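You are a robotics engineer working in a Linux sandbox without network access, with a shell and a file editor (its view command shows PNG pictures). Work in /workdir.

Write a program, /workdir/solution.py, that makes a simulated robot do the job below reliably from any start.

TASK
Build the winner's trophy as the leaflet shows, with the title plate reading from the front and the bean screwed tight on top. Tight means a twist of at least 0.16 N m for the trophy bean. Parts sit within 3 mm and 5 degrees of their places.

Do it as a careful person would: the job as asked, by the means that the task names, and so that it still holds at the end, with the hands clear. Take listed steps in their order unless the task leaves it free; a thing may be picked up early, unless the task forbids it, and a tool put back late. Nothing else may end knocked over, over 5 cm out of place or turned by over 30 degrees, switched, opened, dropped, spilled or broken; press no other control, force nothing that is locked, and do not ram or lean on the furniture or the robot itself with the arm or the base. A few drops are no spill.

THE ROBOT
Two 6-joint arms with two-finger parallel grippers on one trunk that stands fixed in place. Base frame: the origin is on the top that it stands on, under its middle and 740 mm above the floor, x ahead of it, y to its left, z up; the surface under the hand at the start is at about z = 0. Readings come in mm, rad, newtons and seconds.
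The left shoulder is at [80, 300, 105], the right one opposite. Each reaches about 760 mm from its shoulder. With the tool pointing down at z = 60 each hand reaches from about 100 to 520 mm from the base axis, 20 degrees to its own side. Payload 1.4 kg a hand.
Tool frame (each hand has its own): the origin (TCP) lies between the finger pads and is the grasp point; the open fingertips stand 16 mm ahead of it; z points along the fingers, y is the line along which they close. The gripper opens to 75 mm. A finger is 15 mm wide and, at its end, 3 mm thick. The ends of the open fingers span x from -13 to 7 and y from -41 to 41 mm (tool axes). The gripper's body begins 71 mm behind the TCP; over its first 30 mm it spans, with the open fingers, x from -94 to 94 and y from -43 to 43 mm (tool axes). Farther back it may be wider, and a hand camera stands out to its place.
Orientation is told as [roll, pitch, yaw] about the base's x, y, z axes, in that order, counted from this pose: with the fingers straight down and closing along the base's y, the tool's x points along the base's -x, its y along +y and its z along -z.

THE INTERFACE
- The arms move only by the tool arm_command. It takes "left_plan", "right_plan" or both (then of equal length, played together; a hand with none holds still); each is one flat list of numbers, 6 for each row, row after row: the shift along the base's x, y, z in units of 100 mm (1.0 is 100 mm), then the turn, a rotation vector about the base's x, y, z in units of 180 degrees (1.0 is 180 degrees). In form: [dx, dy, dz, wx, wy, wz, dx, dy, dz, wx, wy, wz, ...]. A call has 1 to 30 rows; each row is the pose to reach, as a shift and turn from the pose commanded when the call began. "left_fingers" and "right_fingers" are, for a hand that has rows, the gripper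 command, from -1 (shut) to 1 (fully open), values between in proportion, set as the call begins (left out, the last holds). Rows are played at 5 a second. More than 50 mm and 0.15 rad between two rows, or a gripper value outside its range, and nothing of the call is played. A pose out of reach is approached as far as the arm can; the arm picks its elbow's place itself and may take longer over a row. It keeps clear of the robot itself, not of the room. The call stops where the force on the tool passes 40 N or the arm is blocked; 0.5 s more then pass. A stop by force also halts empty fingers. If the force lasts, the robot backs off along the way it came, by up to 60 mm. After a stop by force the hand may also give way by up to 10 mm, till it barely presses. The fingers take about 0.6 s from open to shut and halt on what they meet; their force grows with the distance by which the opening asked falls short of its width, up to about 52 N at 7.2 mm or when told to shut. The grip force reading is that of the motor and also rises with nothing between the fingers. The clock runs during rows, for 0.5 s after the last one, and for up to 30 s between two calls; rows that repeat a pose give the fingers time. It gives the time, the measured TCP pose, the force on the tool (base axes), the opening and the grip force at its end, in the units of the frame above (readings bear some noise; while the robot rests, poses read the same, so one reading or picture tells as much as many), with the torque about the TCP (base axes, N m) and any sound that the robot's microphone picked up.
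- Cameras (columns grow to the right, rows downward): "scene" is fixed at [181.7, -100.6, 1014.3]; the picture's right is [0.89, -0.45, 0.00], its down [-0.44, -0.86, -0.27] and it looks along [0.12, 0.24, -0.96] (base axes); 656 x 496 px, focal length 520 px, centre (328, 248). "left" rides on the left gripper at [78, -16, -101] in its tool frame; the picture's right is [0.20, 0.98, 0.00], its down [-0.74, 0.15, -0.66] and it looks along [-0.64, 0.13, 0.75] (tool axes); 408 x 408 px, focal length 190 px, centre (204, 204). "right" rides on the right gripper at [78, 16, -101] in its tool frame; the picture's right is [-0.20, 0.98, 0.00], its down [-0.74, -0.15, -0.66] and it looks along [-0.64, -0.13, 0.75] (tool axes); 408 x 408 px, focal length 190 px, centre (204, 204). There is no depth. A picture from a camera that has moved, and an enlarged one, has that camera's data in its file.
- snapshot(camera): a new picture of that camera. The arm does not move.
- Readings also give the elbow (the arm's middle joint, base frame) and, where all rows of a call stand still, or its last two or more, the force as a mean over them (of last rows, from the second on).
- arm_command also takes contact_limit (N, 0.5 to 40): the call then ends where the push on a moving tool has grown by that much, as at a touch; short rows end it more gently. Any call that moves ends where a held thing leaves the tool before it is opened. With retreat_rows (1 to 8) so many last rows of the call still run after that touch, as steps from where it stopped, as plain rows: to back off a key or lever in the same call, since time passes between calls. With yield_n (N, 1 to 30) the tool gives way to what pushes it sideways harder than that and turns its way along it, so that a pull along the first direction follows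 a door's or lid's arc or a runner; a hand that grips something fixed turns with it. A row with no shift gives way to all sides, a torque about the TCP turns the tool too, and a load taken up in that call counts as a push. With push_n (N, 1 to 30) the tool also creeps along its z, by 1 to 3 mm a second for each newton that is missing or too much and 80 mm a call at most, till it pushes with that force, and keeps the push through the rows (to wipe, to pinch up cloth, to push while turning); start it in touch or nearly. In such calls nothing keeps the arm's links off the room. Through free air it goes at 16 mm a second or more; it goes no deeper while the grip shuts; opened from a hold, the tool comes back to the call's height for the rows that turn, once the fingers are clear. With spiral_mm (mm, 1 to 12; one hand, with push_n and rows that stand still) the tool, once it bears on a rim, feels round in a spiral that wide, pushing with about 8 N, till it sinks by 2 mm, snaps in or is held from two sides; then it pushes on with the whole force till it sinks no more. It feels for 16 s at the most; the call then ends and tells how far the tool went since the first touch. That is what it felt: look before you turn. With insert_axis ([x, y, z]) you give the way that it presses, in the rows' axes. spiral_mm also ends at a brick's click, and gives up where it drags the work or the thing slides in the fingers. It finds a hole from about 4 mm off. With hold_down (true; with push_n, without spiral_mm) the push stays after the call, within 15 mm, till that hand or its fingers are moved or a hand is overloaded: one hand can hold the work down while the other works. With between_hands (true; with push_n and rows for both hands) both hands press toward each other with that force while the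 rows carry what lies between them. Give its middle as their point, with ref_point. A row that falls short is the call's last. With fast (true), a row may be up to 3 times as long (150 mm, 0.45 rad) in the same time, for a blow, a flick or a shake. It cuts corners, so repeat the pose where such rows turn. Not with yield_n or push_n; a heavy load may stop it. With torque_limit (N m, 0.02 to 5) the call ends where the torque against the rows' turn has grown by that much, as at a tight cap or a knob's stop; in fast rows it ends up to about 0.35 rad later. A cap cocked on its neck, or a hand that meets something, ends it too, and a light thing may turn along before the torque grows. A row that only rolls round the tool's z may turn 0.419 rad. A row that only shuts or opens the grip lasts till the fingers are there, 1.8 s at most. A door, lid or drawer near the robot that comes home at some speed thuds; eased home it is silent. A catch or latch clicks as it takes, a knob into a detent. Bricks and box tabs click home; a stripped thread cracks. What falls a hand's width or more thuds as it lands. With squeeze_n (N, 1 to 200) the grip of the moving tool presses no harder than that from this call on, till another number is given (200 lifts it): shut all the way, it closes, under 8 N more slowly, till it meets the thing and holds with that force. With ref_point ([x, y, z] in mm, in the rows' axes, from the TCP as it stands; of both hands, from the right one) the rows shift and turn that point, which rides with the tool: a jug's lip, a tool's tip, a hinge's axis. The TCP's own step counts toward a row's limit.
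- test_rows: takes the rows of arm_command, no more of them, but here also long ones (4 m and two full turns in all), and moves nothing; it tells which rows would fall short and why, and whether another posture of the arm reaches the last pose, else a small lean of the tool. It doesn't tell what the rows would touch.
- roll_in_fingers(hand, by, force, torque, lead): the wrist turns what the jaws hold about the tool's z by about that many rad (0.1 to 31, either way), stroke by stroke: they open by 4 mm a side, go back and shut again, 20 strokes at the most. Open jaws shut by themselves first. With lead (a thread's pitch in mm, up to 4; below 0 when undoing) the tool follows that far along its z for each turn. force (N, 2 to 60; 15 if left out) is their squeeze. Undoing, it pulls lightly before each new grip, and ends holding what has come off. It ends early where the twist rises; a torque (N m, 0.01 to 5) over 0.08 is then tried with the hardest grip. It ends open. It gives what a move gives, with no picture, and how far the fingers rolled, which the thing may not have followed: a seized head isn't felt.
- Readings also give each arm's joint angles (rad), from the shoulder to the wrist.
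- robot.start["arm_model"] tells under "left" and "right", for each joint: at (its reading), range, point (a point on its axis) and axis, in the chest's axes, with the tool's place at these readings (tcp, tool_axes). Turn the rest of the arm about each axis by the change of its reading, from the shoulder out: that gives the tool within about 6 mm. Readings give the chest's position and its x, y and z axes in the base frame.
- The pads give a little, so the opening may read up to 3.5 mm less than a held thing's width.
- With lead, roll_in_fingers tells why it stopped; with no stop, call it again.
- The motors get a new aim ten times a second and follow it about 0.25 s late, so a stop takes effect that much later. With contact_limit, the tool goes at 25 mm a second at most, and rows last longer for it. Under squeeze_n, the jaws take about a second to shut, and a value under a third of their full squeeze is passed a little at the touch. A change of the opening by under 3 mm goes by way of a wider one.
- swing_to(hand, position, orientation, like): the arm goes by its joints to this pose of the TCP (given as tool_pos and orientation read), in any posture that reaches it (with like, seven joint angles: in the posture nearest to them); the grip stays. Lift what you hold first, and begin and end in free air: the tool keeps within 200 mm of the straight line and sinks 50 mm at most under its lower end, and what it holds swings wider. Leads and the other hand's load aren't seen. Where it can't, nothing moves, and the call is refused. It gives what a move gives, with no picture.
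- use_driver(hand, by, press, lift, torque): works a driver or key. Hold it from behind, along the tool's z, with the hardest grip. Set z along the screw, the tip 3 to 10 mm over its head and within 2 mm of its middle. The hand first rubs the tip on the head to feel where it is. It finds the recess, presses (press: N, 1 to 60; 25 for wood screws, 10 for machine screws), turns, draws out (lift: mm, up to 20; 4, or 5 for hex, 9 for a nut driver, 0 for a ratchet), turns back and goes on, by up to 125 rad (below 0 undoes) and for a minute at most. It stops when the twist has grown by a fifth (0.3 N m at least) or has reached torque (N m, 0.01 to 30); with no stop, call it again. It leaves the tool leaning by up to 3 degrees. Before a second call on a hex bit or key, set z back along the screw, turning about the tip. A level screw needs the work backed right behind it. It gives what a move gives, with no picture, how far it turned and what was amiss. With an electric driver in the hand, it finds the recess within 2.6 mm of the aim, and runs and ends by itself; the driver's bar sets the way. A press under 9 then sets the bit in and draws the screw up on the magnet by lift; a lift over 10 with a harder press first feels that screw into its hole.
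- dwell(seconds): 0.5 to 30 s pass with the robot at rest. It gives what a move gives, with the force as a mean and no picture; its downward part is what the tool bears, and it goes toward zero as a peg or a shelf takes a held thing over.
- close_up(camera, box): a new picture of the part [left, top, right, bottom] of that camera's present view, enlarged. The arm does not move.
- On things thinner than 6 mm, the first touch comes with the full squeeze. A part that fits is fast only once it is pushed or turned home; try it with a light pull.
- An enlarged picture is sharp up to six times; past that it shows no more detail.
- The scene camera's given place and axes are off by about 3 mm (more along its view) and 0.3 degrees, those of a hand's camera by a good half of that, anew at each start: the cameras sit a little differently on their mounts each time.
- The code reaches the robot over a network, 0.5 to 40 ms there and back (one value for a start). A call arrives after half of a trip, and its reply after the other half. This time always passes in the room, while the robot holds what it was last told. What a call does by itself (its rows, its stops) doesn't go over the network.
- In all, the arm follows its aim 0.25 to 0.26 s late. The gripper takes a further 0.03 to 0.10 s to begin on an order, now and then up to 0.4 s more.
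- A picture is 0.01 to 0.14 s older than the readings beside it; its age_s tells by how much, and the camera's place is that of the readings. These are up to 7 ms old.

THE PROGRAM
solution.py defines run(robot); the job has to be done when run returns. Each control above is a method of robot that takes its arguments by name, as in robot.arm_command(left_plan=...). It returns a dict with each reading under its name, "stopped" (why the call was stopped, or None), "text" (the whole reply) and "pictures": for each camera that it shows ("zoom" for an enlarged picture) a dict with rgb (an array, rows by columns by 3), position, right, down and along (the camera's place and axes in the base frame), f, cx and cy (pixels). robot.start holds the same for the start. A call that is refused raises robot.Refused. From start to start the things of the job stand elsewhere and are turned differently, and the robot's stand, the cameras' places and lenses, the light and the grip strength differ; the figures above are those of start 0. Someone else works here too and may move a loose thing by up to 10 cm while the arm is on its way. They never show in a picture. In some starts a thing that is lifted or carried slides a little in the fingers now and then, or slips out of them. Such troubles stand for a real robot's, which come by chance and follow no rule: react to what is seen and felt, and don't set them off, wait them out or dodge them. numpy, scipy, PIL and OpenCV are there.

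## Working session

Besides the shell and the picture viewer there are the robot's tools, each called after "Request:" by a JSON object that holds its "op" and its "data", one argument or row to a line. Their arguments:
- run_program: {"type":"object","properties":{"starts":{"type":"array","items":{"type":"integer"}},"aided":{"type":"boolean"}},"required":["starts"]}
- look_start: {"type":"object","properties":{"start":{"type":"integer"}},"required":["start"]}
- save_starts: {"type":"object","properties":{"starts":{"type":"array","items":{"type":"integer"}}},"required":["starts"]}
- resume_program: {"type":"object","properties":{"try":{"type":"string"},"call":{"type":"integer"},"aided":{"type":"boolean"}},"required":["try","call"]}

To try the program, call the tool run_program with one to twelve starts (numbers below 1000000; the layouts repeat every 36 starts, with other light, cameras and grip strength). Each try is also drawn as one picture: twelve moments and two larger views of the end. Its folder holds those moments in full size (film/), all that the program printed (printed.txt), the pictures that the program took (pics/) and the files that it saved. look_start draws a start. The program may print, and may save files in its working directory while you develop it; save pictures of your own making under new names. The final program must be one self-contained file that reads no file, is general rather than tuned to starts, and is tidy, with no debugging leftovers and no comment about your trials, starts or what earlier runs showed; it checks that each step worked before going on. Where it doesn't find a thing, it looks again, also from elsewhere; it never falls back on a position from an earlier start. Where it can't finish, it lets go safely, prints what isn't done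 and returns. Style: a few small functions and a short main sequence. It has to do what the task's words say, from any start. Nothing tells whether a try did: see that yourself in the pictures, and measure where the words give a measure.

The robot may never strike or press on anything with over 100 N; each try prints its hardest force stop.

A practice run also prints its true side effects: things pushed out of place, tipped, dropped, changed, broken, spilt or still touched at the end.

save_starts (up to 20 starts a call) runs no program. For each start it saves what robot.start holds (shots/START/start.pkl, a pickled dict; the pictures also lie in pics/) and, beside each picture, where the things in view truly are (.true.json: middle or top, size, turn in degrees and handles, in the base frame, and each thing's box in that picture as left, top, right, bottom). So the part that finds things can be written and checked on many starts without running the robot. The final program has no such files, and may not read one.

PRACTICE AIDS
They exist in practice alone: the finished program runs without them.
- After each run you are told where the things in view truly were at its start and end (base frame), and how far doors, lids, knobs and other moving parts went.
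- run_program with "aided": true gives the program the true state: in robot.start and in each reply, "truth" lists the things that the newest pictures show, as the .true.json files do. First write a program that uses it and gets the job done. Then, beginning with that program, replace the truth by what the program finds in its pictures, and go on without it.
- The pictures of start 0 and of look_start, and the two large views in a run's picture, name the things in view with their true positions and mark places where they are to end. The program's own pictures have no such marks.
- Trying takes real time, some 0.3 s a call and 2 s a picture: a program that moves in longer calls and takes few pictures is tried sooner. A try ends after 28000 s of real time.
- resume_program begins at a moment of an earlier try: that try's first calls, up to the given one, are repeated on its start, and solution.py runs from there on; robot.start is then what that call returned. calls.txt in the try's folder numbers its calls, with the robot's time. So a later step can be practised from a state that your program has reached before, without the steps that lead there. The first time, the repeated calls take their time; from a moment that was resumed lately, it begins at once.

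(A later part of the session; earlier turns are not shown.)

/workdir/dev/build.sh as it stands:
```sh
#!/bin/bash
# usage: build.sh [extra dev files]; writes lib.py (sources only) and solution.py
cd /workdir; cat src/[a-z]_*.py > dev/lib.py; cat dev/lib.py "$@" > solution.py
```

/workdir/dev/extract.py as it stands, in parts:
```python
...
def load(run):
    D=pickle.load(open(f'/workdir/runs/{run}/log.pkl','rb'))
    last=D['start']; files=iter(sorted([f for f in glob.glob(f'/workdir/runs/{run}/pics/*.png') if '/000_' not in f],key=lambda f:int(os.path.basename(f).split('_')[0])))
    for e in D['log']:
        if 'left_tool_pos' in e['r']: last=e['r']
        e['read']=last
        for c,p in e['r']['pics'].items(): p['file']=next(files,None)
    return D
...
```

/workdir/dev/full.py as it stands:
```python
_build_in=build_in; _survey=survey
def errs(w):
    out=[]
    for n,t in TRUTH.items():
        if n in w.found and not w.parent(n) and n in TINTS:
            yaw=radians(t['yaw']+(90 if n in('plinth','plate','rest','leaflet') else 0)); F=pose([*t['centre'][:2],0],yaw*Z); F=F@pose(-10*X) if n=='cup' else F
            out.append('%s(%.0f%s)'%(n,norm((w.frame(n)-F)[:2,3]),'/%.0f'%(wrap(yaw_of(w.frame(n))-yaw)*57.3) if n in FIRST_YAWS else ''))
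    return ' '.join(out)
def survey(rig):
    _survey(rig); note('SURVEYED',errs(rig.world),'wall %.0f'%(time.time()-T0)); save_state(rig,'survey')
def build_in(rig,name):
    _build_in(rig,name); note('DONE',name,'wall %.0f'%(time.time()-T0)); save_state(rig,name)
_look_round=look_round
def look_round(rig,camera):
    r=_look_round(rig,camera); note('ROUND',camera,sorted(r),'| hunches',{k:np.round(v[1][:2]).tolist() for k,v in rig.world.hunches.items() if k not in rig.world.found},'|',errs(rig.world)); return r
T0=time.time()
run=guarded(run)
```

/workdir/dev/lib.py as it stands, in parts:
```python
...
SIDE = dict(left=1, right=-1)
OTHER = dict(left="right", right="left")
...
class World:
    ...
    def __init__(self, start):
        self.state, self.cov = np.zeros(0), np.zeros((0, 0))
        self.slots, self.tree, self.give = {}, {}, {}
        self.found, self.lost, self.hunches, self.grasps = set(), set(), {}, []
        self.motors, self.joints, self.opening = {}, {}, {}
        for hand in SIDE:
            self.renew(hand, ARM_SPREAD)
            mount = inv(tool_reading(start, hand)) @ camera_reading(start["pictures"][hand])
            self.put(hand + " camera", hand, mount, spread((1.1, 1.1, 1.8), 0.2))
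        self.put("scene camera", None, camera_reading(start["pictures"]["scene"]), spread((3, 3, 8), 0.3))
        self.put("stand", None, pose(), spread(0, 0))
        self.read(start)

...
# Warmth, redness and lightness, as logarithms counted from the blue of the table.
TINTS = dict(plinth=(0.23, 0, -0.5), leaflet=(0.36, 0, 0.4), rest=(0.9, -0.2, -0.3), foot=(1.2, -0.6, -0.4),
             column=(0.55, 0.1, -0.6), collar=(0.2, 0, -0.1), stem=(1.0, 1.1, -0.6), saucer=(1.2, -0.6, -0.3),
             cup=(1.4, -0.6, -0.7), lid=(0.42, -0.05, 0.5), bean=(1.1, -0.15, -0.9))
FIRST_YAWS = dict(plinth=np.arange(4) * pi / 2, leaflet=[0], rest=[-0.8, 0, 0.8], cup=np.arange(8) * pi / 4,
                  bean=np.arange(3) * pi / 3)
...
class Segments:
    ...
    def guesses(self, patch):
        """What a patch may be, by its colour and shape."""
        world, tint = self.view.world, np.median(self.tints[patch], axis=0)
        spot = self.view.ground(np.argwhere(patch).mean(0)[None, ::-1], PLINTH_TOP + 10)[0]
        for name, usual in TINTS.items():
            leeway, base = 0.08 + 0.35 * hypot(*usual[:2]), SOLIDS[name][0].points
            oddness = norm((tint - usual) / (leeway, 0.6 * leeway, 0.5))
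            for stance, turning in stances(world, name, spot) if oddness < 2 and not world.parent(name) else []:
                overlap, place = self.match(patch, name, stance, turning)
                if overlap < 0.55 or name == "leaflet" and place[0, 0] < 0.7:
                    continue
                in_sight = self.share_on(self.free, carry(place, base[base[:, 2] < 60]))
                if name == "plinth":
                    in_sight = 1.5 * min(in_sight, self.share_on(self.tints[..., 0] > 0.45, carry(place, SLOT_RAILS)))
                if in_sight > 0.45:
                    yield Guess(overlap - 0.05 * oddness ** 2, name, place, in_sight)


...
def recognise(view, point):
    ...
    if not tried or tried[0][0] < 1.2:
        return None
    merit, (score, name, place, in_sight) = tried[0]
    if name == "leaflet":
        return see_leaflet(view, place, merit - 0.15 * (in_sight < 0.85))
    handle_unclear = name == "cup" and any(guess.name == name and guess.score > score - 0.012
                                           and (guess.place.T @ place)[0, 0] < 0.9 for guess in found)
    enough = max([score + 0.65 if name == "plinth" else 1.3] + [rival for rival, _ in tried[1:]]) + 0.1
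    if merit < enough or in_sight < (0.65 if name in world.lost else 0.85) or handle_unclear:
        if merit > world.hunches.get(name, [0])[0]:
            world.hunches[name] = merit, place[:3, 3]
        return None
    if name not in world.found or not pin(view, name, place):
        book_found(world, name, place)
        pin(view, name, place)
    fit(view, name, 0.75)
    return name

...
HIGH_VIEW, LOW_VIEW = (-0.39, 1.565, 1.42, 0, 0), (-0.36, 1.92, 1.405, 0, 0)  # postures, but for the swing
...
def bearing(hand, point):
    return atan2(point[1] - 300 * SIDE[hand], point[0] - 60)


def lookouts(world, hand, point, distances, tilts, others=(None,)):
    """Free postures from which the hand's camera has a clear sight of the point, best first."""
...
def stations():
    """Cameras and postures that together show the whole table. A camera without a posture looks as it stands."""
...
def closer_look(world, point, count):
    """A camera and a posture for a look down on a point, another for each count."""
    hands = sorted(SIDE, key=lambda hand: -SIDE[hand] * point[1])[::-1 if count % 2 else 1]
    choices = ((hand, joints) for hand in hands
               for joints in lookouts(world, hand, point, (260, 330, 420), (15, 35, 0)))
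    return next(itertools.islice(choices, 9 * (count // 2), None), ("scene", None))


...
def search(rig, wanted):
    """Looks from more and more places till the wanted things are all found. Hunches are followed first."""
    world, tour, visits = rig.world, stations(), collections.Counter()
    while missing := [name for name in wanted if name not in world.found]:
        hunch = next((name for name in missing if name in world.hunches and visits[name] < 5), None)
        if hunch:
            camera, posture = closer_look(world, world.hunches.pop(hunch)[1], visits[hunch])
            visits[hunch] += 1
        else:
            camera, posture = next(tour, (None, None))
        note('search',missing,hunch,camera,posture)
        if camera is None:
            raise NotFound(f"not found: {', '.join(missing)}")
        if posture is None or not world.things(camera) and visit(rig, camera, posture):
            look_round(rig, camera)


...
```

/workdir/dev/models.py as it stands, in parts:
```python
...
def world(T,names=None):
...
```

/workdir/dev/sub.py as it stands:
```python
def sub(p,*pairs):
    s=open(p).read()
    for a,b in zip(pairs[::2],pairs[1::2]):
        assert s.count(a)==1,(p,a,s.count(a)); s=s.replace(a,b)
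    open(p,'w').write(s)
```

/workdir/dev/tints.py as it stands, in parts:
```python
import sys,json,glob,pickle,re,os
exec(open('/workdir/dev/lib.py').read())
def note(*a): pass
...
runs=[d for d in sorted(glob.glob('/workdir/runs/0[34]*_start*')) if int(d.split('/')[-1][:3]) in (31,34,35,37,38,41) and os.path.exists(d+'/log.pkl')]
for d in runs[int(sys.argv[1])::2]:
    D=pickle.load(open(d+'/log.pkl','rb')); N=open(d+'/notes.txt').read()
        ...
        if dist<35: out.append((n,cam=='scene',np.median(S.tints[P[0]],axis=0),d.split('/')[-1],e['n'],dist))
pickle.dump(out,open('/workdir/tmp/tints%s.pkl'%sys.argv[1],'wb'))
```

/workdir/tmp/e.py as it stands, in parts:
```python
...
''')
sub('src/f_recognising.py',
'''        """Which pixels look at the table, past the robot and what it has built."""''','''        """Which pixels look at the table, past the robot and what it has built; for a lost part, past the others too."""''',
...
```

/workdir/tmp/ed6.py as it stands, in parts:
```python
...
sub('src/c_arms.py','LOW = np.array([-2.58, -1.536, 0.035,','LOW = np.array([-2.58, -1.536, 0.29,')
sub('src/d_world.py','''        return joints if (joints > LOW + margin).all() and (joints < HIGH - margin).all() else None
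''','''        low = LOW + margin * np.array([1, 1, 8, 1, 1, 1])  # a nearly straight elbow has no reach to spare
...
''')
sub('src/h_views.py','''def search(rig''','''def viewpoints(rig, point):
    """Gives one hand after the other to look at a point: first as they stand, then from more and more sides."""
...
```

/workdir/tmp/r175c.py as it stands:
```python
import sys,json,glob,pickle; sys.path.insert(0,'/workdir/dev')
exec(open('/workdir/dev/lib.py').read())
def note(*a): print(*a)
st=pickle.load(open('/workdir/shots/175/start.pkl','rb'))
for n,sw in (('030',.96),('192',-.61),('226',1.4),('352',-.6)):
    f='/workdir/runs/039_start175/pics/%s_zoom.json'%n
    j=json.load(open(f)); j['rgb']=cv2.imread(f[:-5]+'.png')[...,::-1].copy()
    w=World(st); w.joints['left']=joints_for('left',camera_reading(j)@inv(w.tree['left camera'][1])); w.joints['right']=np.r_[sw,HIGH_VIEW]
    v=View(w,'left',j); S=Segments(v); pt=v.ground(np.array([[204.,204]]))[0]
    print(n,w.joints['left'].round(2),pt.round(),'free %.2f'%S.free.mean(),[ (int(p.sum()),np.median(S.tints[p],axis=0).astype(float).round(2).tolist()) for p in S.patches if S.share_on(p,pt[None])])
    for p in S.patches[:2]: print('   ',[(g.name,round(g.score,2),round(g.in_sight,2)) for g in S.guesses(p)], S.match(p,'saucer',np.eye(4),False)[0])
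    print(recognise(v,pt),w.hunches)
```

```bash
cd /workdir && export OMP_NUM_THREADS=1; cp dev/lib.py tmp/lib_old.py; python - <<'E'
import sys; sys.path.insert(0,'dev')
from sub import sub
sub('src/f_recognising.py',
'''TINTS = dict(plinth=(0.23, 0, -0.5), leaflet=(0.36, 0, 0.4), rest=(0.9, -0.2, -0.3), foot=(1.2, -0.6, -0.4),
             column=(0.55, 0.1, -0.6), collar=(0.2, 0, -0.1), stem=(1.0, 1.1, -0.6), saucer=(1.2, -0.6, -0.3),
             cup=(1.4, -0.6, -0.7), lid=(0.42, -0.05, 0.5), bean=(1.1, -0.15, -0.9))
''','''TINTS = dict(plinth=(0.25, 0.02, -0.6), leaflet=(0.36, 0, 0.4), rest=(0.9, -0.15, -0.3), foot=(1.25, -0.6, -0.65),
             column=(0.62, 0.1, -0.75), collar=(0.24, 0, -0.15), stem=(1.05, 1.2, -0.7), saucer=(1.3, -0.6, -0.7),
             cup=(1.45, -0.6, -0.8), lid=(0.44, -0.05, 0.5), bean=(1.1, -0.15, -0.95))
''',
'''(leeway, 0.6 * leeway, 0.5))''','''(leeway, 0.6 * leeway + 0.2 * max(usual[1], 0), 0.5))''',
'''    if merit < enough or in_sight < (0.65 if name in world.lost else 0.85) or handle_unclear:
''','''    hemmed_in = name in world.lost or world.visits[name] > 2  # it may stand so close to something as never to show whole
    if merit < enough or in_sight < (0.65 if hemmed_in else 0.85) or handle_unclear:
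''')
sub('src/d_world.py',
'''        self.found, self.lost, self.hunches, self.grasps = set(), set(), {}, []
''','''        self.found, self.lost, self.grasps = set(), set(), []
        self.hunches, self.visits = {}, collections.Counter()
''')
sub('src/h_views.py',
'''    hands = sorted(SIDE, key=lambda hand: -SIDE[hand] * point[1])[::-1 if count % 2 else 1]
    choices = ((hand, joints) for hand in hands
               for joints in lookouts(world, hand, point, (260, 330, 420), (15, 35, 0)))
    return next(itertools.islice(choices, 9 * (count // 2), None), ("scene", None))
''','''    near = "left" if point[1] > 0 else "right"
    choices = ((hand, joints) for hand in (near, OTHER[near])[::-1 if count % 2 else 1]
               for joints in lookouts(world, hand, point, (260, 330, 420), (15, 35, 0)))
    folded = near, np.r_[np.clip(bearing(near, point) + 0.3 * (count - 2), -2, 2), LOW_VIEW]  # shows the arm's foot
    return next(itertools.islice(choices, 9 * (count // 2), None), folded if count else ("scene", None))
''',
'''    world, tour, visits = rig.world, stations(), collections.Counter()
''','''    world, tour, visits = rig.world, stations(), rig.world.visits
    visits.clear()
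''')
E
cat src/[a-z]_*.py > dev/lib.py; python dev/final.py
sed -e "s#exec(open('/workdir/dev/lib.py').read())#exec(open(sys.argv[2]).read())#" -e "s#runs\[int(sys.argv\[1\])::2\]#runs[::2]#" -e "s#if dist<35: out.append(.*#if dist<35:\n            import copy as cp; v.world=cp.deepcopy(w); r=recognise(v,v.ground(c[None]*1.)[0]); hn={k:round(float(x[0]),2) for k,x in v.world.hunches.items()}; out.append((n,r,hn,d.split('/')[-1],e['n'],r and yaw_of(v.world.frame(r))*57.3-T[n]['yaw']))#" -e "s#tints%s.pkl#rec%s.pkl#" dev/tints.py > dev/recs.py
(timeout 570 python dev/recs.py old tmp/lib_old.py & timeout 570 python dev/recs.py new dev/lib.py; wait); ls -la tmp/rec*.pkl
```

```text
LONG 810 121 hemmed_in = name in world.lost or world.visits[name] > 2  # it may sta
BIG fit 51
BIG route 39
word open 5
1890 linesls: cannot access 'tmp/rec*.pkl': No such file or directory
```

```bash
cd /workdir && export OMP_NUM_THREADS=1; python - <<'E'
import sys; sys.path.insert(0,'dev')
from sub import sub
sub('src/f_recognising.py','  # it may stand so close to something as never to show whole','  # it may stand too close to something to show whole')
E
cat src/[a-z]_*.py > dev/lib.py; sed -i 's#runs\[::2\]#runs[::3]#' dev/recs.py; (timeout 1100 python dev/recs.py old tmp/lib_old.py & timeout 1100 python dev/recs.py new dev/lib.py; wait); ls -la tmp/rec*.pkl
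```

```text
-rw-r--r-- 1 agent agent 20581 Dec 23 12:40 tmp/recnew.pkl
-rw-r--r-- 1 agent agent 20518 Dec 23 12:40 tmp/recold.pkl
```

```bash
cd /workdir && python - <<'E'
import pickle,collections
A=pickle.load(open('tmp/recold.pkl','rb')); B=pickle.load(open('tmp/recnew.pkl','rb'))
for tag,O in (('old',A),('new',B)):
    c=collections.defaultdict(lambda:[0,0,0])
    for o in O: c[o[0]][0 if o[1]==o[0] else 1 if o[1] is None else 2]+=1
    print(tag,dict(c))
for a,b in zip(A,B):
    if a[1]!=b[1] and (b[1]!=b[0]): print(a[:5],b[1:3])
print([b[:5] for b in B if b[1] and b[1]!=b[0]])
print(collections.Counter((b[0],tuple(b[2])) for b in B if not b[1]))
E
```

```text
old {'plinth': [35, 15, 0], 'saucer': [52, 15, 0], 'rest': [42, 8, 0], 'cup': [34, 14, 0], 'lid': [45, 9, 0], 'foot': [47, 4, 0], 'collar': [43, 4, 0], 'bean': [50, 5, 0], 'stem': [45, 8, 0], 'column': [53, 3, 0]}
new {'plinth': [35, 15, 0], 'saucer': [53, 14, 0], 'rest': [42, 8, 0], 'cup': [35, 13, 0], 'lid': [45, 9, 0], 'foot': [47, 4, 0], 'collar': [43, 4, 0], 'bean': [50, 5, 0], 'stem': [50, 3, 0], 'column': [53, 3, 0]}
[]
Counter({('plinth', ('plinth',)): 13, ('cup', ('cup',)): 11, ('lid', ('lid',)): 8, ('saucer', ('saucer',)): 8, ('rest', ('rest',)): 6, ('saucer', ()): 6, ('collar', ('collar',)): 4, ('bean', ('bean',)): 4, ('stem', ('stem',)): 3, ('rest', ()): 2, ('foot', ()): 2, ('plinth', ()): 2, ('cup', ()): 2, ('foot', ('foot',)): 2, ('column', ('bean',)): 1, ('column', ('column',)): 1, ('column', ()): 1, ('bean', ()): 1, ('lid', ()): 1})
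```

```bash
cd /workdir && export OMP_NUM_THREADS=1; python tmp/r175c.py | grep -v "^   " | cut -c1-120; dev/build.sh dev/hooks.py dev/full.py; python - <<'E'
import pickle
print([b[3:5] for b in pickle.load(open('/workdir/tmp/recnew.pkl','rb')) if not b[1] and not b[2]  and b[0]=='saucer'])
E
```

```text
030 [-0.95 -0.41  1.57  1.42 -0.02  0.02] [ 191. -319.    0.] free 0.97 [(19347, [1.36, -0.6, -1.35]), (18759, [1.37, -0
tried saucer 0.87 0.91 0 s1.0| cup 0.74 0.30 -167 s1.0|
saucer {}
192 [-0.79 -0.41  1.59  1.41 -0.01 -0.01] [ 189. -304.    0.] free 1.00 [(22821, [1.37, -0.62, -1.35]), (22214, [1.38, -
tried saucer 0.88 0.94 0 s1.0| cup 0.74 0.14 -166 s1.0|
saucer {}
226 [-1.4  -0.34  1.91  1.4   0.01  0.  ] [ 188. -345.   -0.] free 0.79 [(13256, [1.25, -0.52, -1.42]), (12527, [1.27, -
tried saucer 0.78 0.94 0 s1.0| cup 0.72 0.20 6 s1.0|
saucer {}
352 [-1.42 -0.4   1.56  1.41 -0.   -0.02] [ 194. -343.    0.] free 0.81 [(13067, [1.39, -0.62, -1.37]), (12736, [1.39, -
tried saucer 0.80 0.94 0 s1.0| cup 0.74 0.13 -165 s1.0|
saucer {}
[('031_start108', 64), ('031_start108', 69), ('031_start108', 81), ('031_start108', 86), ('037_start144', 53), ('037_start144', 58)]
```

Request:
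{"op": "run_program", "data": {
  "starts": [175,176,177,178,179,180,181,182,183,184,185,186],
  "aided": true
}}

```text
start 175: the program ran to its end; ended at 936 s after 588 calls; force stops 0; side effects: none; picture: runs/042_start175/film.png
truly, at the start (base frame, mm): title plate middle [300.0, 309.0, 26.0], turned -93.0 degrees; trophy foot middle [113.0, -136.0, 9.0], turned -166.0 degrees; trophy column middle [216.0, 476.0, 17.0], turned -55.0 degrees; trophy collar middle [434.0, -360.0, 6.0], turned -150.0 degrees; trophy stem middle [421.0, 132.0, 10.0], turned -99.0 degrees; trophy saucer middle [168.0, -283.0, 10.0], turned 99.0 degrees; trophy cup middle [435.0, 214.0, 19.0], turned -82.0 degrees; trophy lid middle [351.0, -141.0, 9.0], turned 90.0 degrees; trophy bean middle [365.0, -258.0, 29.0], turned 20.0 degrees; plate rest middle [300.0, 309.0, 9.0], turned -93.0 degrees; trophy plinth middle [290.0, 50.0, 105.0], turned -90.0 degrees; leaflet middle [637.0, 9.0, 133.0], turned -90.0 degrees
truly, at the end (base frame, mm): title plate middle [240.0, 50.0, 60.0], turned -90.0 degrees; trophy foot middle [302.0, 49.0, 51.0], turned -78.0 degrees; trophy stem middle [303.0, 50.0, 116.0], turned -56.0 degrees; trophy saucer middle [303.0, 51.0, 136.0], turned 60.0 degrees; trophy cup middle [302.0, 40.0, 164.0], turned -89.0 degrees; trophy lid middle [303.0, 50.0, 192.0], turned 117.0 degrees; trophy bean middle [302.0, 50.0, 229.0], turned -66.0 degrees; plate rest middle [299.0, 309.0, 9.0], turned -93.0 degrees
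Trouble with the saucer: the saucer is not where it was
The trophy is built and the bean is tight.

start 176: the program ran to its end; ended at 745 s after 435 calls; force stops 0; side effects: none; picture: runs/042_start176/film.png
truly, at the start (base frame, mm): title plate middle [342.0, 143.0, 26.0], turned -115.0 degrees; trophy foot middle [248.0, -372.0, 9.0], turned -88.0 degrees; trophy column middle [208.0, 193.0, 17.0], turned -33.0 degrees; trophy collar middle [445.0, 0.0, 6.0], turned 97.0 degrees; trophy stem middle [115.0, 33.0, 10.0], turned -153.0 degrees; trophy saucer middle [371.0, -244.0, 10.0], turned 94.0 degrees; trophy cup middle [436.0, 289.0, 19.0], turned -17.0 degrees; trophy lid middle [59.0, -104.0, 9.0], turned 132.0 degrees; trophy bean middle [354.0, -443.0, 29.0], turned 157.0 degrees; plate rest middle [342.0, 143.0, 9.0], turned -115.0 degrees; trophy plinth middle [290.0, -50.0, 105.0], turned -90.0 degrees; leaflet middle [627.0, -9.0, 133.0], turned -85.0 degrees
truly, at the end (base frame, mm): title plate middle [241.0, -49.0, 60.0], turned -90.0 degrees; trophy foot middle [302.0, -50.0, 51.0], turned 76.0 degrees; trophy column middle [303.0, -50.0, 77.0], turned -98.0 degrees; trophy collar middle [303.0, -50.0, 100.0], turned 79.0 degrees; trophy stem middle [303.0, -50.0, 116.0], turned -128.0 degrees; trophy saucer middle [303.0, -49.0, 136.0], turned 128.0 degrees; trophy cup middle [303.0, -60.0, 165.0], turned -89.0 degrees; trophy lid middle [302.0, -49.0, 192.0], turned 130.0 degrees; trophy bean middle [302.0, -50.0, 230.0], turned -122.0 degrees
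The trophy is built and the bean is tight.

start 177: the program ran to its end; ended at 818 s after 485 calls; force stops 0; side effects: none; picture: runs/042_start177/film.png
truly, at the start (base frame, mm): title plate middle [458.0, 99.0, 26.0], turned -73.0 degrees; trophy foot middle [201.0, -346.0, 9.0], turned 109.0 degrees; trophy column middle [70.0, -77.0, 17.0], turned -135.0 degrees; trophy collar middle [262.0, 124.0, 6.0], turned -172.0 degrees; trophy stem middle [79.0, 60.0, 10.0], turned 60.0 degrees; trophy saucer middle [260.0, -158.0, 10.0], turned 91.0 degrees; trophy cup middle [332.0, 214.0, 19.0], turned 97.0 degrees; trophy lid middle [474.0, -240.0, 9.0], turned 5.0 degrees; trophy bean middle [434.0, -69.0, 29.0], turned -27.0 degrees; plate rest middle [458.0, 99.0, 9.0], turned -73.0 degrees; leaflet middle [658.0, -104.0, 133.0], turned -90.0 degrees; trophy plinth middle [290.0, 0.0, 105.0], turned -90.0 degrees
truly, at the end (base frame, mm): title plate middle [243.0, -5.0, 60.0], turned -88.0 degrees; trophy foot middle [304.0, -2.0, 51.0], turned -74.0 degrees; trophy column middle [305.0, -2.0, 77.0], turned 175.0 degrees; trophy collar middle [305.0, -2.0, 100.0], turned 175.0 degrees; trophy saucer middle [305.0, -2.0, 136.0], turned 139.0 degrees; trophy cup middle [306.0, -12.0, 165.0], turned -86.0 degrees; trophy lid middle [305.0, -2.0, 192.0], turned 50.0 degrees; trophy bean middle [305.0, -2.0, 230.0], turned -18.0 degrees
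The trophy is built and the bean is tight.

start 178: the program ran to its end; ended at 828 s after 513 calls; force stops 0; side effects: none; picture: runs/042_start178/film.png
truly, at the start (base frame, mm): title plate middle [306.0, 201.0, 26.0], turned -73.0 degrees; trophy foot middle [379.0, -387.0, 9.0], turned -174.0 degrees; trophy column middle [98.0, 144.0, 17.0], turned 45.0 degrees; trophy collar middle [176.0, 64.0, 6.0], turned -18.0 degrees; trophy stem middle [257.0, 111.0, 10.0], turned -140.0 degrees; trophy saucer middle [264.0, -189.0, 10.0], turned 166.0 degrees; trophy cup middle [512.0, 231.0, 19.0], turned -31.0 degrees; trophy lid middle [220.0, -361.0, 9.0], turned -6.0 degrees; trophy bean middle [367.0, -235.0, 29.0], turned -65.0 degrees; plate rest middle [306.0, 201.0, 9.0], turned -73.0 degrees; leaflet middle [625.0, -132.0, 133.0], turned -80.0 degrees; trophy plinth middle [290.0, 0.0, 105.0], turned -90.0 degrees
truly, at the end (base frame, mm): title plate middle [240.0, 1.0, 60.0], turned -90.0 degrees; trophy foot middle [301.0, 0.0, 51.0], turned -67.0 degrees; trophy saucer middle [302.0, 1.0, 136.0], turned 138.0 degrees; trophy cup middle [302.0, -10.0, 164.0], turned -95.0 degrees; trophy lid middle [302.0, -1.0, 192.0], turned -15.0 degrees; trophy bean middle [302.0, 0.0, 229.0], turned 124.0 degrees; plate rest middle [306.0, 201.0, 9.0], turned -73.0 degrees
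The trophy is built and the bean is tight.

start 179: the program ran to its end; ended at 783 s after 454 calls; force stops 0; side effects: none; picture: runs/042_start179/film.png
truly, at the start (base frame, mm): title plate middle [322.0, 55.0, 26.0], turned -115.0 degrees; trophy foot middle [144.0, -425.0, 9.0], turned 63.0 degrees; trophy column middle [323.0, 180.0, 17.0], turned -66.0 degrees; trophy collar middle [369.0, -162.0, 6.0], turned 97.0 degrees; trophy stem middle [248.0, 215.0, 10.0], turned 70.0 degrees; trophy saucer middle [263.0, -247.0, 10.0], turned 168.0 degrees; trophy cup middle [360.0, 293.0, 19.0], turned -95.0 degrees; trophy lid middle [373.0, -246.0, 9.0], turned 140.0 degrees; trophy bean middle [292.0, -349.0, 29.0], turned 130.0 degrees; trophy plinth middle [240.0, -100.0, 105.0], turned -90.0 degrees; plate rest middle [322.0, 55.0, 9.0], turned -115.0 degrees; leaflet middle [546.0, 35.0, 133.0], turned -85.0 degrees
truly, at the end (base frame, mm): title plate middle [190.0, -100.0, 60.0], turned -90.0 degrees; trophy foot middle [252.0, -100.0, 51.0], turned -79.0 degrees; trophy column middle [252.0, -100.0, 77.0], turned -115.0 degrees; trophy stem middle [252.0, -100.0, 116.0], turned 32.0 degrees; trophy saucer middle [252.0, -99.0, 136.0], turned 154.0 degrees; trophy cup middle [253.0, -111.0, 165.0], turned -89.0 degrees; trophy lid middle [253.0, -100.0, 192.0], turned 178.0 degrees; trophy bean middle [252.0, -100.0, 230.0], turned -127.0 degrees
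Trouble with the stem: the stem is not where it was
The trophy is built and the bean is tight.

start 180: the program ran to its end; ended at 777 s after 469 calls; force stops 0; side effects: none; picture: runs/042_start180/film.png
truly, at the start (base frame, mm): title plate middle [432.0, 252.0, 26.0], turned -61.0 degrees; trophy foot middle [237.0, -98.0, 9.0], turned -177.0 degrees; trophy column middle [338.0, 414.0, 17.0], turned 112.0 degrees; trophy collar middle [423.0, -18.0, 6.0], turned 132.0 degrees; trophy stem middle [345.0, 147.0, 10.0], turned -50.0 degrees; trophy saucer middle [133.0, -138.0, 10.0], turned -102.0 degrees; trophy cup middle [236.0, 219.0, 19.0], turned 79.0 degrees; trophy lid middle [344.0, -103.0, 9.0], turned 103.0 degrees; trophy bean middle [289.0, -239.0, 29.0], turned -129.0 degrees; plate rest middle [432.0, 252.0, 9.0], turned -61.0 degrees; trophy plinth middle [290.0, 50.0, 105.0], turned -90.0 degrees; leaflet middle [648.0, 135.0, 133.0], turned -81.0 degrees
truly, at the end (base frame, mm): title plate middle [240.0, 49.0, 60.0], turned -90.0 degrees; trophy foot middle [301.0, 51.0, 51.0], turned -160.0 degrees; trophy collar middle [303.0, 51.0, 100.0], turned 123.0 degrees; trophy stem middle [303.0, 51.0, 116.0], turned -10.0 degrees; trophy saucer middle [302.0, 51.0, 136.0], turned -174.0 degrees; trophy cup middle [303.0, 41.0, 165.0], turned -89.0 degrees; trophy lid middle [302.0, 51.0, 192.0], turned 124.0 degrees; trophy bean middle [302.0, 50.0, 230.0], turned -158.0 degrees; plate rest middle [431.0, 252.0, 9.0], turned -61.0 degrees
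The trophy is built and the bean is tight.

start 181: the program ran to its end; ended at 774 s after 462 calls; force stops 0; side effects: none; picture: runs/042_start181/film.png
truly, at the start (base frame, mm): title plate middle [346.0, 14.0, 26.0], turned -66.0 degrees; trophy foot middle [263.0, -282.0, 9.0], turned -22.0 degrees; trophy column middle [482.0, 4.0, 17.0], turned 86.0 degrees; trophy collar middle [305.0, -622.0, 6.0], turned 0.0 degrees; trophy stem middle [405.0, 162.0, 10.0], turned 134.0 degrees; trophy saucer middle [178.0, 20.0, 10.0], turned -12.0 degrees; trophy cup middle [131.0, 160.0, 19.0], turned -6.0 degrees; trophy lid middle [417.0, -221.0, 9.0], turned 16.0 degrees; trophy bean middle [294.0, -537.0, 29.0], turned -43.0 degrees; trophy plinth middle [290.0, -150.0, 105.0], turned -90.0 degrees; leaflet middle [653.0, -179.0, 133.0], turned -86.0 degrees; plate rest middle [346.0, 14.0, 9.0], turned -66.0 degrees
truly, at the end (base frame, mm): title plate middle [240.0, -149.0, 60.0], turned -90.0 degrees; trophy foot middle [302.0, -149.0, 51.0], turned -72.0 degrees; trophy column middle [302.0, -150.0, 77.0], turned 89.0 degrees; trophy stem middle [303.0, -150.0, 116.0], turned 104.0 degrees; trophy saucer middle [303.0, -150.0, 136.0], turned -51.0 degrees; trophy cup middle [302.0, -160.0, 165.0], turned -89.0 degrees; trophy lid middle [302.0, -149.0, 192.0], turned -11.0 degrees; trophy bean middle [302.0, -150.0, 230.0], turned 30.0 degrees
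Trouble with the bean: the right arm cannot reach along its way
While drawing back: the right arm cannot reach along its way
While drawing back: the right arm cannot reach along its way
The trophy is built and the bean is tight.

start 182: the program ran to its end; ended at 763 s after 452 calls; force stops 0; side effects: none; picture: runs/042_start182/film.png
truly, at the start (base frame, mm): title plate middle [425.0, 269.0, 26.0], turned -95.0 degrees; trophy foot middle [156.0, -133.0, 9.0], turned 62.0 degrees; trophy column middle [218.0, 164.0, 17.0], turned 35.0 degrees; trophy collar middle [457.0, 157.0, 6.0], turned -154.0 degrees; trophy stem middle [330.0, 168.0, 10.0], turned 133.0 degrees; trophy saucer middle [107.0, 98.0, 10.0], turned 39.0 degrees; trophy cup middle [307.0, 484.0, 19.0], turned -152.0 degrees; trophy lid middle [279.0, -274.0, 9.0], turned 108.0 degrees; trophy bean middle [302.0, -202.0, 29.0], turned -110.0 degrees; plate rest middle [425.0, 269.0, 9.0], turned -95.0 degrees; trophy plinth middle [290.0, 50.0, 105.0], turned -90.0 degrees; leaflet middle [621.0, -38.0, 133.0], turned -89.0 degrees
truly, at the end (base frame, mm): title plate middle [240.0, 51.0, 60.0], turned -90.0 degrees; trophy foot middle [303.0, 50.0, 51.0], turned 135.0 degrees; trophy column middle [302.0, 49.0, 77.0], turned 19.0 degrees; trophy collar middle [303.0, 50.0, 100.0], turned 178.0 degrees; trophy stem middle [303.0, 49.0, 116.0], turned 115.0 degrees; trophy saucer middle [302.0, 49.0, 136.0], turned 26.0 degrees; trophy cup middle [302.0, 39.0, 165.0], turned -90.0 degrees; trophy lid middle [302.0, 51.0, 192.0], turned 110.0 degrees; trophy bean middle [302.0, 50.0, 230.0], turned -134.0 degrees; plate rest middle [424.0, 269.0,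 9.0], turned -96.0 degrees
The trophy is built and the bean is tight.

start 183: the program ran to its end; ended at 787 s after 461 calls; force stops 0; side effects: none; picture: runs/042_start183/film.png
truly, at the start (base frame, mm): title plate middle [308.0, 39.0, 26.0], turned -123.0 degrees; trophy foot middle [378.0, -636.0, 9.0], turned -132.0 degrees; trophy column middle [391.0, -12.0, 17.0], turned 107.0 degrees; trophy collar middle [408.0, -465.0, 6.0], turned 53.0 degrees; trophy stem middle [440.0, 225.0, 10.0], turned 95.0 degrees; trophy saucer middle [128.0, -173.0, 10.0], turned -106.0 degrees; trophy cup middle [125.0, 58.0, 19.0], turned 123.0 degrees; trophy lid middle [268.0, -334.0, 9.0], turned -112.0 degrees; trophy bean middle [479.0, -324.0, 29.0], turned 44.0 degrees; trophy plinth middle [290.0, -150.0, 105.0], turned -90.0 degrees; plate rest middle [308.0, 39.0, 9.0], turned -123.0 degrees; leaflet middle [643.0, -96.0, 133.0], turned -90.0 degrees
truly, at the end (base frame, mm): title plate middle [240.0, -150.0, 60.0], turned -90.0 degrees; trophy foot middle [301.0, -149.0, 51.0], turned -80.0 degrees; trophy column middle [302.0, -150.0, 77.0], turned 124.0 degrees; trophy stem middle [303.0, -150.0, 116.0], turned 46.0 degrees; trophy saucer middle [302.0, -149.0, 136.0], turned 148.0 degrees; trophy cup middle [303.0, -159.0, 165.0], turned -89.0 degrees; trophy lid middle [301.0, -150.0, 192.0], turned -132.0 degrees; trophy bean middle [302.0, -150.0, 230.0], turned 45.0 degrees
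The trophy is built and the bean is tight.

start 184: the program ran to its end; ended at 717 s after 444 calls; force stops 0; side effects: none; picture: runs/042_start184/film.png
truly, at the start (base frame, mm): title plate middle [368.0, 276.0, 26.0], turned -95.0 degrees; trophy foot middle [474.0, -68.0, 9.0], turned 172.0 degrees; trophy column middle [300.0, 223.0, 17.0], turned -68.0 degrees; trophy collar middle [379.0, -88.0, 6.0], turned 57.0 degrees; trophy stem middle [421.0, 87.0, 10.0], turned 166.0 degrees; trophy saucer middle [354.0, -346.0, 10.0], turned -143.0 degrees; trophy cup middle [502.0, 201.0, 19.0], turned -106.0 degrees; trophy lid middle [260.0, -143.0, 9.0], turned -75.0 degrees; trophy bean middle [409.0, -247.0, 29.0], turned -104.0 degrees; plate rest middle [368.0, 276.0, 9.0], turned -95.0 degrees; trophy plinth middle [290.0, 50.0, 105.0], turned -90.0 degrees; leaflet middle [663.0, -30.0, 133.0], turned -88.0 degrees
truly, at the end (base frame, mm): title plate middle [240.0, 51.0, 60.0], turned -90.0 degrees; trophy foot middle [302.0, 51.0, 51.0], turned -119.0 degrees; trophy column middle [303.0, 50.0, 77.0], turned -51.0 degrees; trophy stem middle [303.0, 50.0, 116.0], turned -154.0 degrees; trophy saucer middle [302.0, 51.0, 136.0], turned -79.0 degrees; trophy cup middle [302.0, 40.0, 165.0], turned -89.0 degrees; trophy lid middle [302.0, 51.0, 192.0], turned -57.0 degrees; trophy bean middle [302.0, 50.0, 230.0], turned -128.0 degrees; plate rest middle [367.0, 276.0, 9.0], turned -95.0 degrees
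The trophy is built and the bean is tight.

start 185: the program ran to its end; ended at 877 s after 529 calls; force stops 0; side effects: none; picture: runs/042_start185/film.png
truly, at the start (base frame, mm): title plate middle [322.0, 89.0, 26.0], turned -70.0 degrees; trophy foot middle [370.0, -290.0, 9.0], turned -131.0 degrees; trophy column middle [149.0, -64.0, 17.0], turned 135.0 degrees; trophy collar middle [182.0, -221.0, 6.0], turned -27.0 degrees; trophy stem middle [381.0, 219.0, 10.0], turned -61.0 degrees; trophy saucer middle [204.0, -496.0, 10.0], turned -27.0 degrees; trophy cup middle [219.0, 245.0, 19.0], turned 21.0 degrees; trophy lid middle [354.0, -174.0, 9.0], turned -134.0 degrees; trophy bean middle [450.0, -201.0, 29.0], turned 11.0 degrees; plate rest middle [322.0, 89.0, 9.0], turned -70.0 degrees; trophy plinth middle [290.0, -50.0, 105.0], turned -90.0 degrees; leaflet middle [611.0, -3.0, 133.0], turned -92.0 degrees
truly, at the end (base frame, mm): title plate middle [240.0, -51.0, 60.0], turned -90.0 degrees; trophy foot middle [302.0, -50.0, 51.0], turned -46.0 degrees; trophy column middle [303.0, -50.0, 77.0], turned 51.0 degrees; trophy collar middle [302.0, -49.0, 100.0], turned -90.0 degrees; trophy stem middle [302.0, -50.0, 116.0], turned -129.0 degrees; trophy saucer middle [303.0, -50.0, 136.0], turned 81.0 degrees; trophy cup middle [301.0, -60.0, 165.0], turned -94.0 degrees; trophy lid middle [303.0, -50.0, 192.0], turned -118.0 degrees; trophy bean middle [302.0, -50.0, 229.0], turned -67.0 degrees
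Trouble with the bean: the right arm cannot reach along its way
The trophy is built and the bean is tight.

start 186: the program ran to its end; ended at 848 s after 483 calls; force stops 0; side effects: none; picture: runs/042_start186/film.png
truly, at the start (base frame, mm): title plate middle [389.0, 438.0, 26.0], turned -118.0 degrees; trophy foot middle [32.0, 136.0, 9.0], turned 69.0 degrees; trophy column middle [59.0, 589.0, 17.0], turned 73.0 degrees; trophy collar middle [223.0, 95.0, 6.0], turned -67.0 degrees; trophy stem middle [441.0, 318.0, 10.0], turned -38.0 degrees; trophy saucer middle [428.0, 95.0, 10.0], turned 110.0 degrees; trophy cup middle [438.0, 599.0, 19.0], turned -137.0 degrees; trophy lid middle [242.0, -264.0, 9.0], turned 167.0 degrees; trophy bean middle [348.0, -52.0, 29.0], turned 92.0 degrees; trophy plinth middle [291.0, 250.0, 105.0], turned -89.0 degrees; plate rest middle [389.0, 438.0, 9.0], turned -118.0 degrees; leaflet middle [668.0, 174.0, 133.0], turned -92.0 degrees
truly, at the end (base frame, mm): trophy saucer middle [303.0, 249.0, 136.0], turned 126.0 degrees; trophy cup middle [304.0, 240.0, 165.0], turned -89.0 degrees; trophy lid middle [303.0, 250.0, 192.0], turned -134.0 degrees; trophy bean middle [303.0, 250.0, 230.0], turned -180.0 degrees; plate rest middle [388.0, 438.0, 9.0], turned -118.0 degrees; trophy plinth middle [291.0, 250.0, 105.0], turned -89.0 degrees
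Trouble with the cup: the cup is not where it was
The trophy is built and the bean is tight.
```

```bash
cd /workdir; for s in 178 185; do echo "== $s"; grep -v "   fit" runs/042_start$s/notes.txt | awk '/===== cup/{f=1} f' | grep -E "handle|stroke|turn cup|TROUBLE|=====|inspect (bean|cup)" | sed -E 's/\[[-0-9. e]*\] \[[-0-9., e]*\]//' | cut -c1-190; done
```

```text
== 178
[275] ===== cup left tilt 35 ends 0.0 heading -65
[294] inspect cup left {'plinth', 'cup', 'saucer'} [0.35 0.11 0.78] <cup 303 -10 165 y-89 t0>
[295] handle left -89 lead 1.6 <cup 303 -10 165 y-89 t0>
[296] handle right -88 lead 23.8 <cup 303 -10 165 y-89 t0>
[309] ===== lid right tilt 35 ends 0.0 heading 52
[339] ===== bean right tilt 35 ends 0.0 heading 95
[356] inspect bean left {'lid', 'bean'} [0.1  0.13 4.5 ] <bean 302 0 234 y-173 t0>
[366] stroke False False turned 119  <bean 302 0 234 y66 t0> <cup 303 -10 165 y-89 t0> <plinth 290 0 105 y-90 t0>
[371] stroke False False turned 119  <bean 302 0 234 y-33 t0> <cup 303 -10 165 y-89 t0> <plinth 290 0 105 y-90 t0>
[376] stroke False False turned 119  <bean 302 0 233 y-162 t0> <cup 303 -10 165 y-89 t0> <plinth 290 0 105 y-90 t0>
[381] stroke False False turned 120  <bean 302 0 233 y78 t0> <cup 303 -10 165 y-89 t0> <plinth 290 0 105 y-90 t0>
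[386] stroke False False turned 120  <bean 302 0 232 y-32 t0> <cup 303 -10 165 y-89 t0> <plinth 290 0 105 y-90 t0>
[391] stroke False False turned 120  <bean 302 0 232 y-162 t0> <cup 303 -10 165 y-89 t0> <plinth 290 0 105 y-90 t0>
[396] stroke False False turned 120  <bean 302 0 232 y78 t0> <cup 303 -10 165 y-89 t0> <plinth 290 0 105 y-90 t0>
[401] stroke False False turned 120  <bean 302 0 231 y-32 t0> <cup 303 -10 165 y-89 t0> <plinth 290 0 105 y-90 t0>
[406] stroke False False turned 120  <bean 302 0 231 y-162 t0> <cup 303 -10 165 y-89 t0> <plinth 290 0 105 y-90 t0>
[411] stroke False False turned 119  <bean 302 0 230 y78 t0> <cup 303 -10 165 y-89 t0> <plinth 290 0 105 y-90 t0>
[416] stroke False False turned 119  <bean 302 0 230 y-32 t0> <cup 303 -10 165 y-89 t0> <plinth 290 0 105 y-90 t0>
[421] stroke False False turned 119  <bean 302 0 229 y-160 t0> <cup 303 -10 165 y-91 t0> <plinth 290 0 105 y-90 t0>
[426] stroke False True turned 24  <bean 302 0 229 y176 t0> <cup 302 -10 165 y-92 t0> <plinth 290 0 105 y-90 t0>
[431] stroke True False turned 24  <bean 302 0 229 y151 t0> <cup 301 -10 165 y-98 t0> <plinth 290 0 105 y-90 t0>
[436] stroke False True turned 3  <bean 302 0 229 y143 t0> <cup 301 -10 165 y-99 t0> <plinth 290 0 105 y-90 t0>
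[441] stroke True True turned 24  <bean 302 0 229 y117 t0> <cup 299 -10 164 y-109 t0> <plinth 290 0 105 y-90 t0>
[446] inspect bean left {'lid', 'bean'} [0.16 0.13 0.59] <bean 302 0 229 y117 t0>
[447] handle left -108 lead 0.1 <cup 299 -10 164 y-109 t0>
[448] handle right -106 lead 10.1 <cup 299 -10 164 y-109 t0>
[449] handle left -106 lead 0.1 <cup 299 -10 164 y-109 t0>
[450] handle right -106 lead 10.8 <cup 299 -10 164 y-109 t0>
[450] turn cup right 17.50128907437312 45.78109062235957 17.501289074373126
[462] handle left -99 lead 7.5 <cup 301 -10 164 y-102 t0>
[462] turn cup right 10.500773444623892 51.06048995535591 10.500773444623892
[473] handle left -92 lead 3.4 <cup 302 -10 164 y-95 t0>
[474] handle right -92 lead 18.6 <cup 302 -10 164 y-95 t0>
[474] turn cup right 3.5002578148746135 56.40504199635535 3.5002578148746073
[485] handle left -89 lead 2.4 <cup 302 -10 164 y-93 t0>
[486] handle right -90 lead 21.7 <cup 302 -10 164 y-93 t0>
[496] stroke False True turned 8  <bean 302 0 229 y128 t0> <cup 302 -10 164 y-94 t0> <plinth 290 0 105 y-90 t0>
[501] stroke True True turned 3  <bean 302 0 229 y124 t0> <cup 302 -10 164 y-95 t0> <plinth 290 0 105 y-90 t0>
[506] inspect bean left {'bean'} [-0.14 -0.03 -0.05] <bean 302 0 229 y124 t0>
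[507] handle left -20 lead 2.8 <cup 302 -10 164 y-95 t0>
[508] handle right -92 lead 18.1 <cup 302 -10 164 y-95 t0>
== 185
[264] ===== cup left tilt 35 ends 0.0 heading -54
[283] inspect cup left {'saucer', 'plinth', 'cup'} [-0.35 -0.2   0.32] <cup 301 -60 165 y-89 t0>
[284] handle left -89 lead 3.5 <cup 301 -60 165 y-89 t0>
[285] handle right -89 lead 22.0 <cup 301 -60 165 y-89 t0>
[297] ===== lid right tilt 35 ends 0.0 heading 46
[321] TROUBLE bean the right arm cannot reach along its way <bean 450 -201 29 y11 t0>
[335] ===== bean right tilt 35 ends 0.0 heading 76
[351] inspect bean left {'bean', 'lid'} [-0.03  0.13  6.03] <bean 302 -50 235 y1 t0>
[361] stroke False False turned 107  <bean 302 -50 234 y-107 t0> <cup 302 -60 165 y-89 t0> <plinth 290 -50 105 y-90 t0>
[366] stroke False False turned 107  <bean 302 -50 234 y147 t0> <cup 302 -60 165 y-89 t0> <plinth 290 -50 105 y-90 t0>
[371] stroke False False turned 107  <bean 302 -50 233 y39 t0> <cup 302 -60 165 y-89 t0> <plinth 290 -50 105 y-90 t0>
[376] stroke False False turned 107  <bean 302 -50 233 y-68 t0> <cup 302 -60 165 y-89 t0> <plinth 290 -50 105 y-90 t0>
[381] stroke False False turned 107  <bean 302 -50 233 y-176 t0> <cup 302 -60 165 y-89 t0> <plinth 290 -50 105 y-90 t0>
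[386] stroke False False turned 107  <bean 302 -50 232 y77 t0> <cup 302 -60 165 y-89 t0> <plinth 290 -50 105 y-90 t0>
[391] stroke False False turned 107  <bean 302 -50 232 y-27 t0> <cup 302 -60 165 y-89 t0> <plinth 290 -50 105 y-90 t0>
[396] stroke False False turned 107  <bean 302 -50 232 y-135 t0> <cup 302 -60 165 y-89 t0> <plinth 290 -50 105 y-90 t0>
[401] stroke False False turned 107  <bean 302 -50 231 y120 t0> <cup 302 -60 165 y-89 t0> <plinth 290 -50 105 y-90 t0>
[406] stroke False False turned 107  <bean 302 -50 231 y14 t0> <cup 302 -60 165 y-89 t0> <plinth 290 -50 105 y-90 t0>
[411] stroke False False turned 107  <bean 302 -50 230 y-92 t0> <cup 302 -60 165 y-89 t0> <plinth 290 -50 105 y-90 t0>
[416] stroke False False turned 107  <bean 302 -50 230 y169 t0> <cup 302 -60 165 y-89 t0> <plinth 290 -50 105 y-90 t0>
[421] stroke False False turned 107  <bean 302 -50 230 y57 t0> <cup 302 -60 165 y-89 t0> <plinth 290 -50 105 y-90 t0>
[426] stroke False False turned 107  <bean 302 -50 229 y-26 t0> <cup 301 -60 165 y-93 t0> <plinth 290 -50 105 y-90 t0>
[431] stroke False True turned 8  <bean 302 -50 229 y-38 t0> <cup 301 -60 165 y-93 t0> <plinth 290 -50 105 y-90 t0>
[436] stroke True False turned 24  <bean 302 -50 229 y-63 t0> <cup 300 -60 165 y-100 t0> <plinth 290 -50 105 y-90 t0>
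[441] stroke False True turned 4  <bean 302 -50 229 y-67 t0> <cup 300 -60 165 y-101 t0> <plinth 290 -50 105 y-90 t0>
[446] stroke True True turned 1  <bean 302 -50 229 y-69 t0> <cup 300 -60 164 y-101 t0> <plinth 290 -50 105 y-90 t0>
[451] inspect bean left {'bean', 'lid'} [-0.03  0.01  0.67] <bean 302 -50 229 y-69 t0>
[452] handle left -99 lead 8.9 <cup 300 -60 164 y-101 t0>
[453] handle left -99 lead 9.0 <cup 300 -60 164 y-101 t0>
[453] turn cup left 10.500773444623892 -56.18951429902033 10.500773444623892
[466] handle left -95 lead 1.5 <cup 301 -60 165 y-98 t0>
[467] handle right -95 lead 18.9 <cup 301 -60 165 y-98 t0>
[467] turn cup left 6.500478799052883 -55.94140307834776 6.500478799052883
[479] handle left -94 lead 3.3 <cup 301 -60 165 y-96 t0>
[480] handle right -93 lead 20.7 <cup 301 -60 165 y-96 t0>
[480] turn cup left 4.500331476267404 -51.100971167649284 4.500331476267404
[490] handle left -92 lead 0.7 <cup 301 -60 165 y-94 t0>
[491] handle right -91 lead 20.0 <cup 301 -60 165 y-94 t0>
[491] turn cup left 2.5001841534818743 -50.90553116024046 2.5001841534818743
[502] handle left -93 lead 1.2 <cup 302 -60 165 y-93 t0>
[503] handle right -90 lead 17.8 <cup 302 -60 165 y-93 t0>
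[513] stroke False True turned 4  <bean 302 -50 229 y-65 t0> <cup 301 -60 165 y-93 t0> <plinth 290 -50 105 y-90 t0>
[518] stroke True True turned 1  <bean 302 -50 229 y-67 t0> <cup 301 -60 164 y-94 t0> <plinth 290 -50 105 y-90 t0>
[523] inspect bean left {'bean', 'lid'} [0.09 0.1  0.33] <bean 302 -50 229 y-67 t0>
[524] handle left -91 lead 1.9 <cup 301 -60 165 y-94 t0>
[525] handle right -91 lead 22.5 <cup 301 -60 165 y-94 t0>
```

```bash
cd /workdir && echo "== 181"; grep -v "   fit" runs/042_start181/notes.txt | awk '/===== bean/{f=1} f' | cut -c1-200 | head -14; cat dev/lg.py | head -30
```

```text
== 181
[352] ===== bean right tilt 35 ends 0.0 heading 74
[357] seen {'plinth', 'bean', 'lid'} [ 0.82 -2.04  9.7 ] sd [3.86 4.23 3.93] in hand [  2.52   0.52 -12.87   1.2    1.9   -5.83]
[357] TROUBLE bean the right arm cannot reach along its way <bean 301 -153 248 y73 t1>
[361] ===== bean right tilt 33 ends 0.0 heading 62
[365] seen {'plinth', 'bean', 'lid'} [-0.05 -0.91 22.75] sd [0.28 0.34 0.31] in hand [  2.62   0.48 -13.06   0.81  -0.04 -11.7 ]
[369] seen {'plinth', 'bean', 'lid'} [-2.16  0.02  4.77] sd [0.27 0.33 0.26] in hand [  2.51   0.48 -13.14   0.8   -0.04 -12.21]
[370] at -4 [-0.21  0.09 -4.63] [2.1 1.5 2.5]
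[371] pushed [ 1.12  0.63 -5.32] [1.6 1.7 6.9]
[377] inspect bean left {'bean', 'lid'} [0.22 0.17 5.39] <bean 302 -150 235 y-15 t0>
[386] closed bean 29.7 [-0.5   1.62  0.21] [ 0.04  0.5  -0.02] [-0.18  0.03  0.3 ]
[387] stroke False False turned 110 [ 0.9 -1.5  0.4] [-0.01, 0.02, 0.08] <bean 302 -150 234 y-126 t0> <cup 302 -160 165 y-89 t0> <plinth 290 -150 105 y-90 t0>
[391] closed bean 24.1 [-1.58  0.1  -1.22] [0.05 0.08 0.08] [-2.97  0.77 -3.58]
[392] stroke False False turned 111 [ 0.2 -3.8  0.9] [0.02, -0.02, 0.0] <bean 302 -150 234 y130 t0> <cup 302 -160 165 y-89 t0> <plinth 290 -150 105 y-90 t0>
[396] closed bean 26.0 [ 1.07  0.64 -0.29] [-0.14 -0.16 -0.02] [-2.76  0.86 -3.02]
import pickle,sys,numpy as np,glob; sys.path.insert(0,'/workdir/dev')
G={}; exec(compile(open('/workdir/dev/lib.py').read(),'/workdir/dev/lib.py','exec'),G); globals().update({k:v for k,v in G.items() if not k.startswith('__')})
np.set_printoptions(precision=2,suppress=True,linewidth=170)
def log(s,r='*'): return pickle.load(open(sorted(glob.glob(f'/workdir/runs/{r}_start{s}/log.pkl'))[-1],'rb'))
def mot(r,h):
    s=SIDE[h]; a=r[h+'_joint angles']; return np.array([-s*a[0],a[1],a[3],a[4],s*(a[5]-pi/2),-s*a[6]])
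def show(s,a,b):
    for e in log(s)['log'][a-1:b]:
        r=e['r']; h=next((h for h in SIDE if h+'_plan' in e['args'] and e['control']=='arm_command'),None)
        if h: T=tool_reading(r,h); print(e['n'],'t %.1f'%r['time'],h,len(e['args'][h+'_plan'])//6,'rows',T[:3,3],'hd %.0f tilt %.0f'%(heading_of(T)*57.3,tilt_of(T)*57.3),mot(r,h),'open %.1f'%r[h+'_opening'],[(k,v) for k,v in r.items() if 'reach' in k or k in('heard','stopped') and v])
        else: print(e['n'],e['control'],e['args'].get('camera'))
if __name__=='__main__': show(*map(int,sys.argv[1:4]))
```

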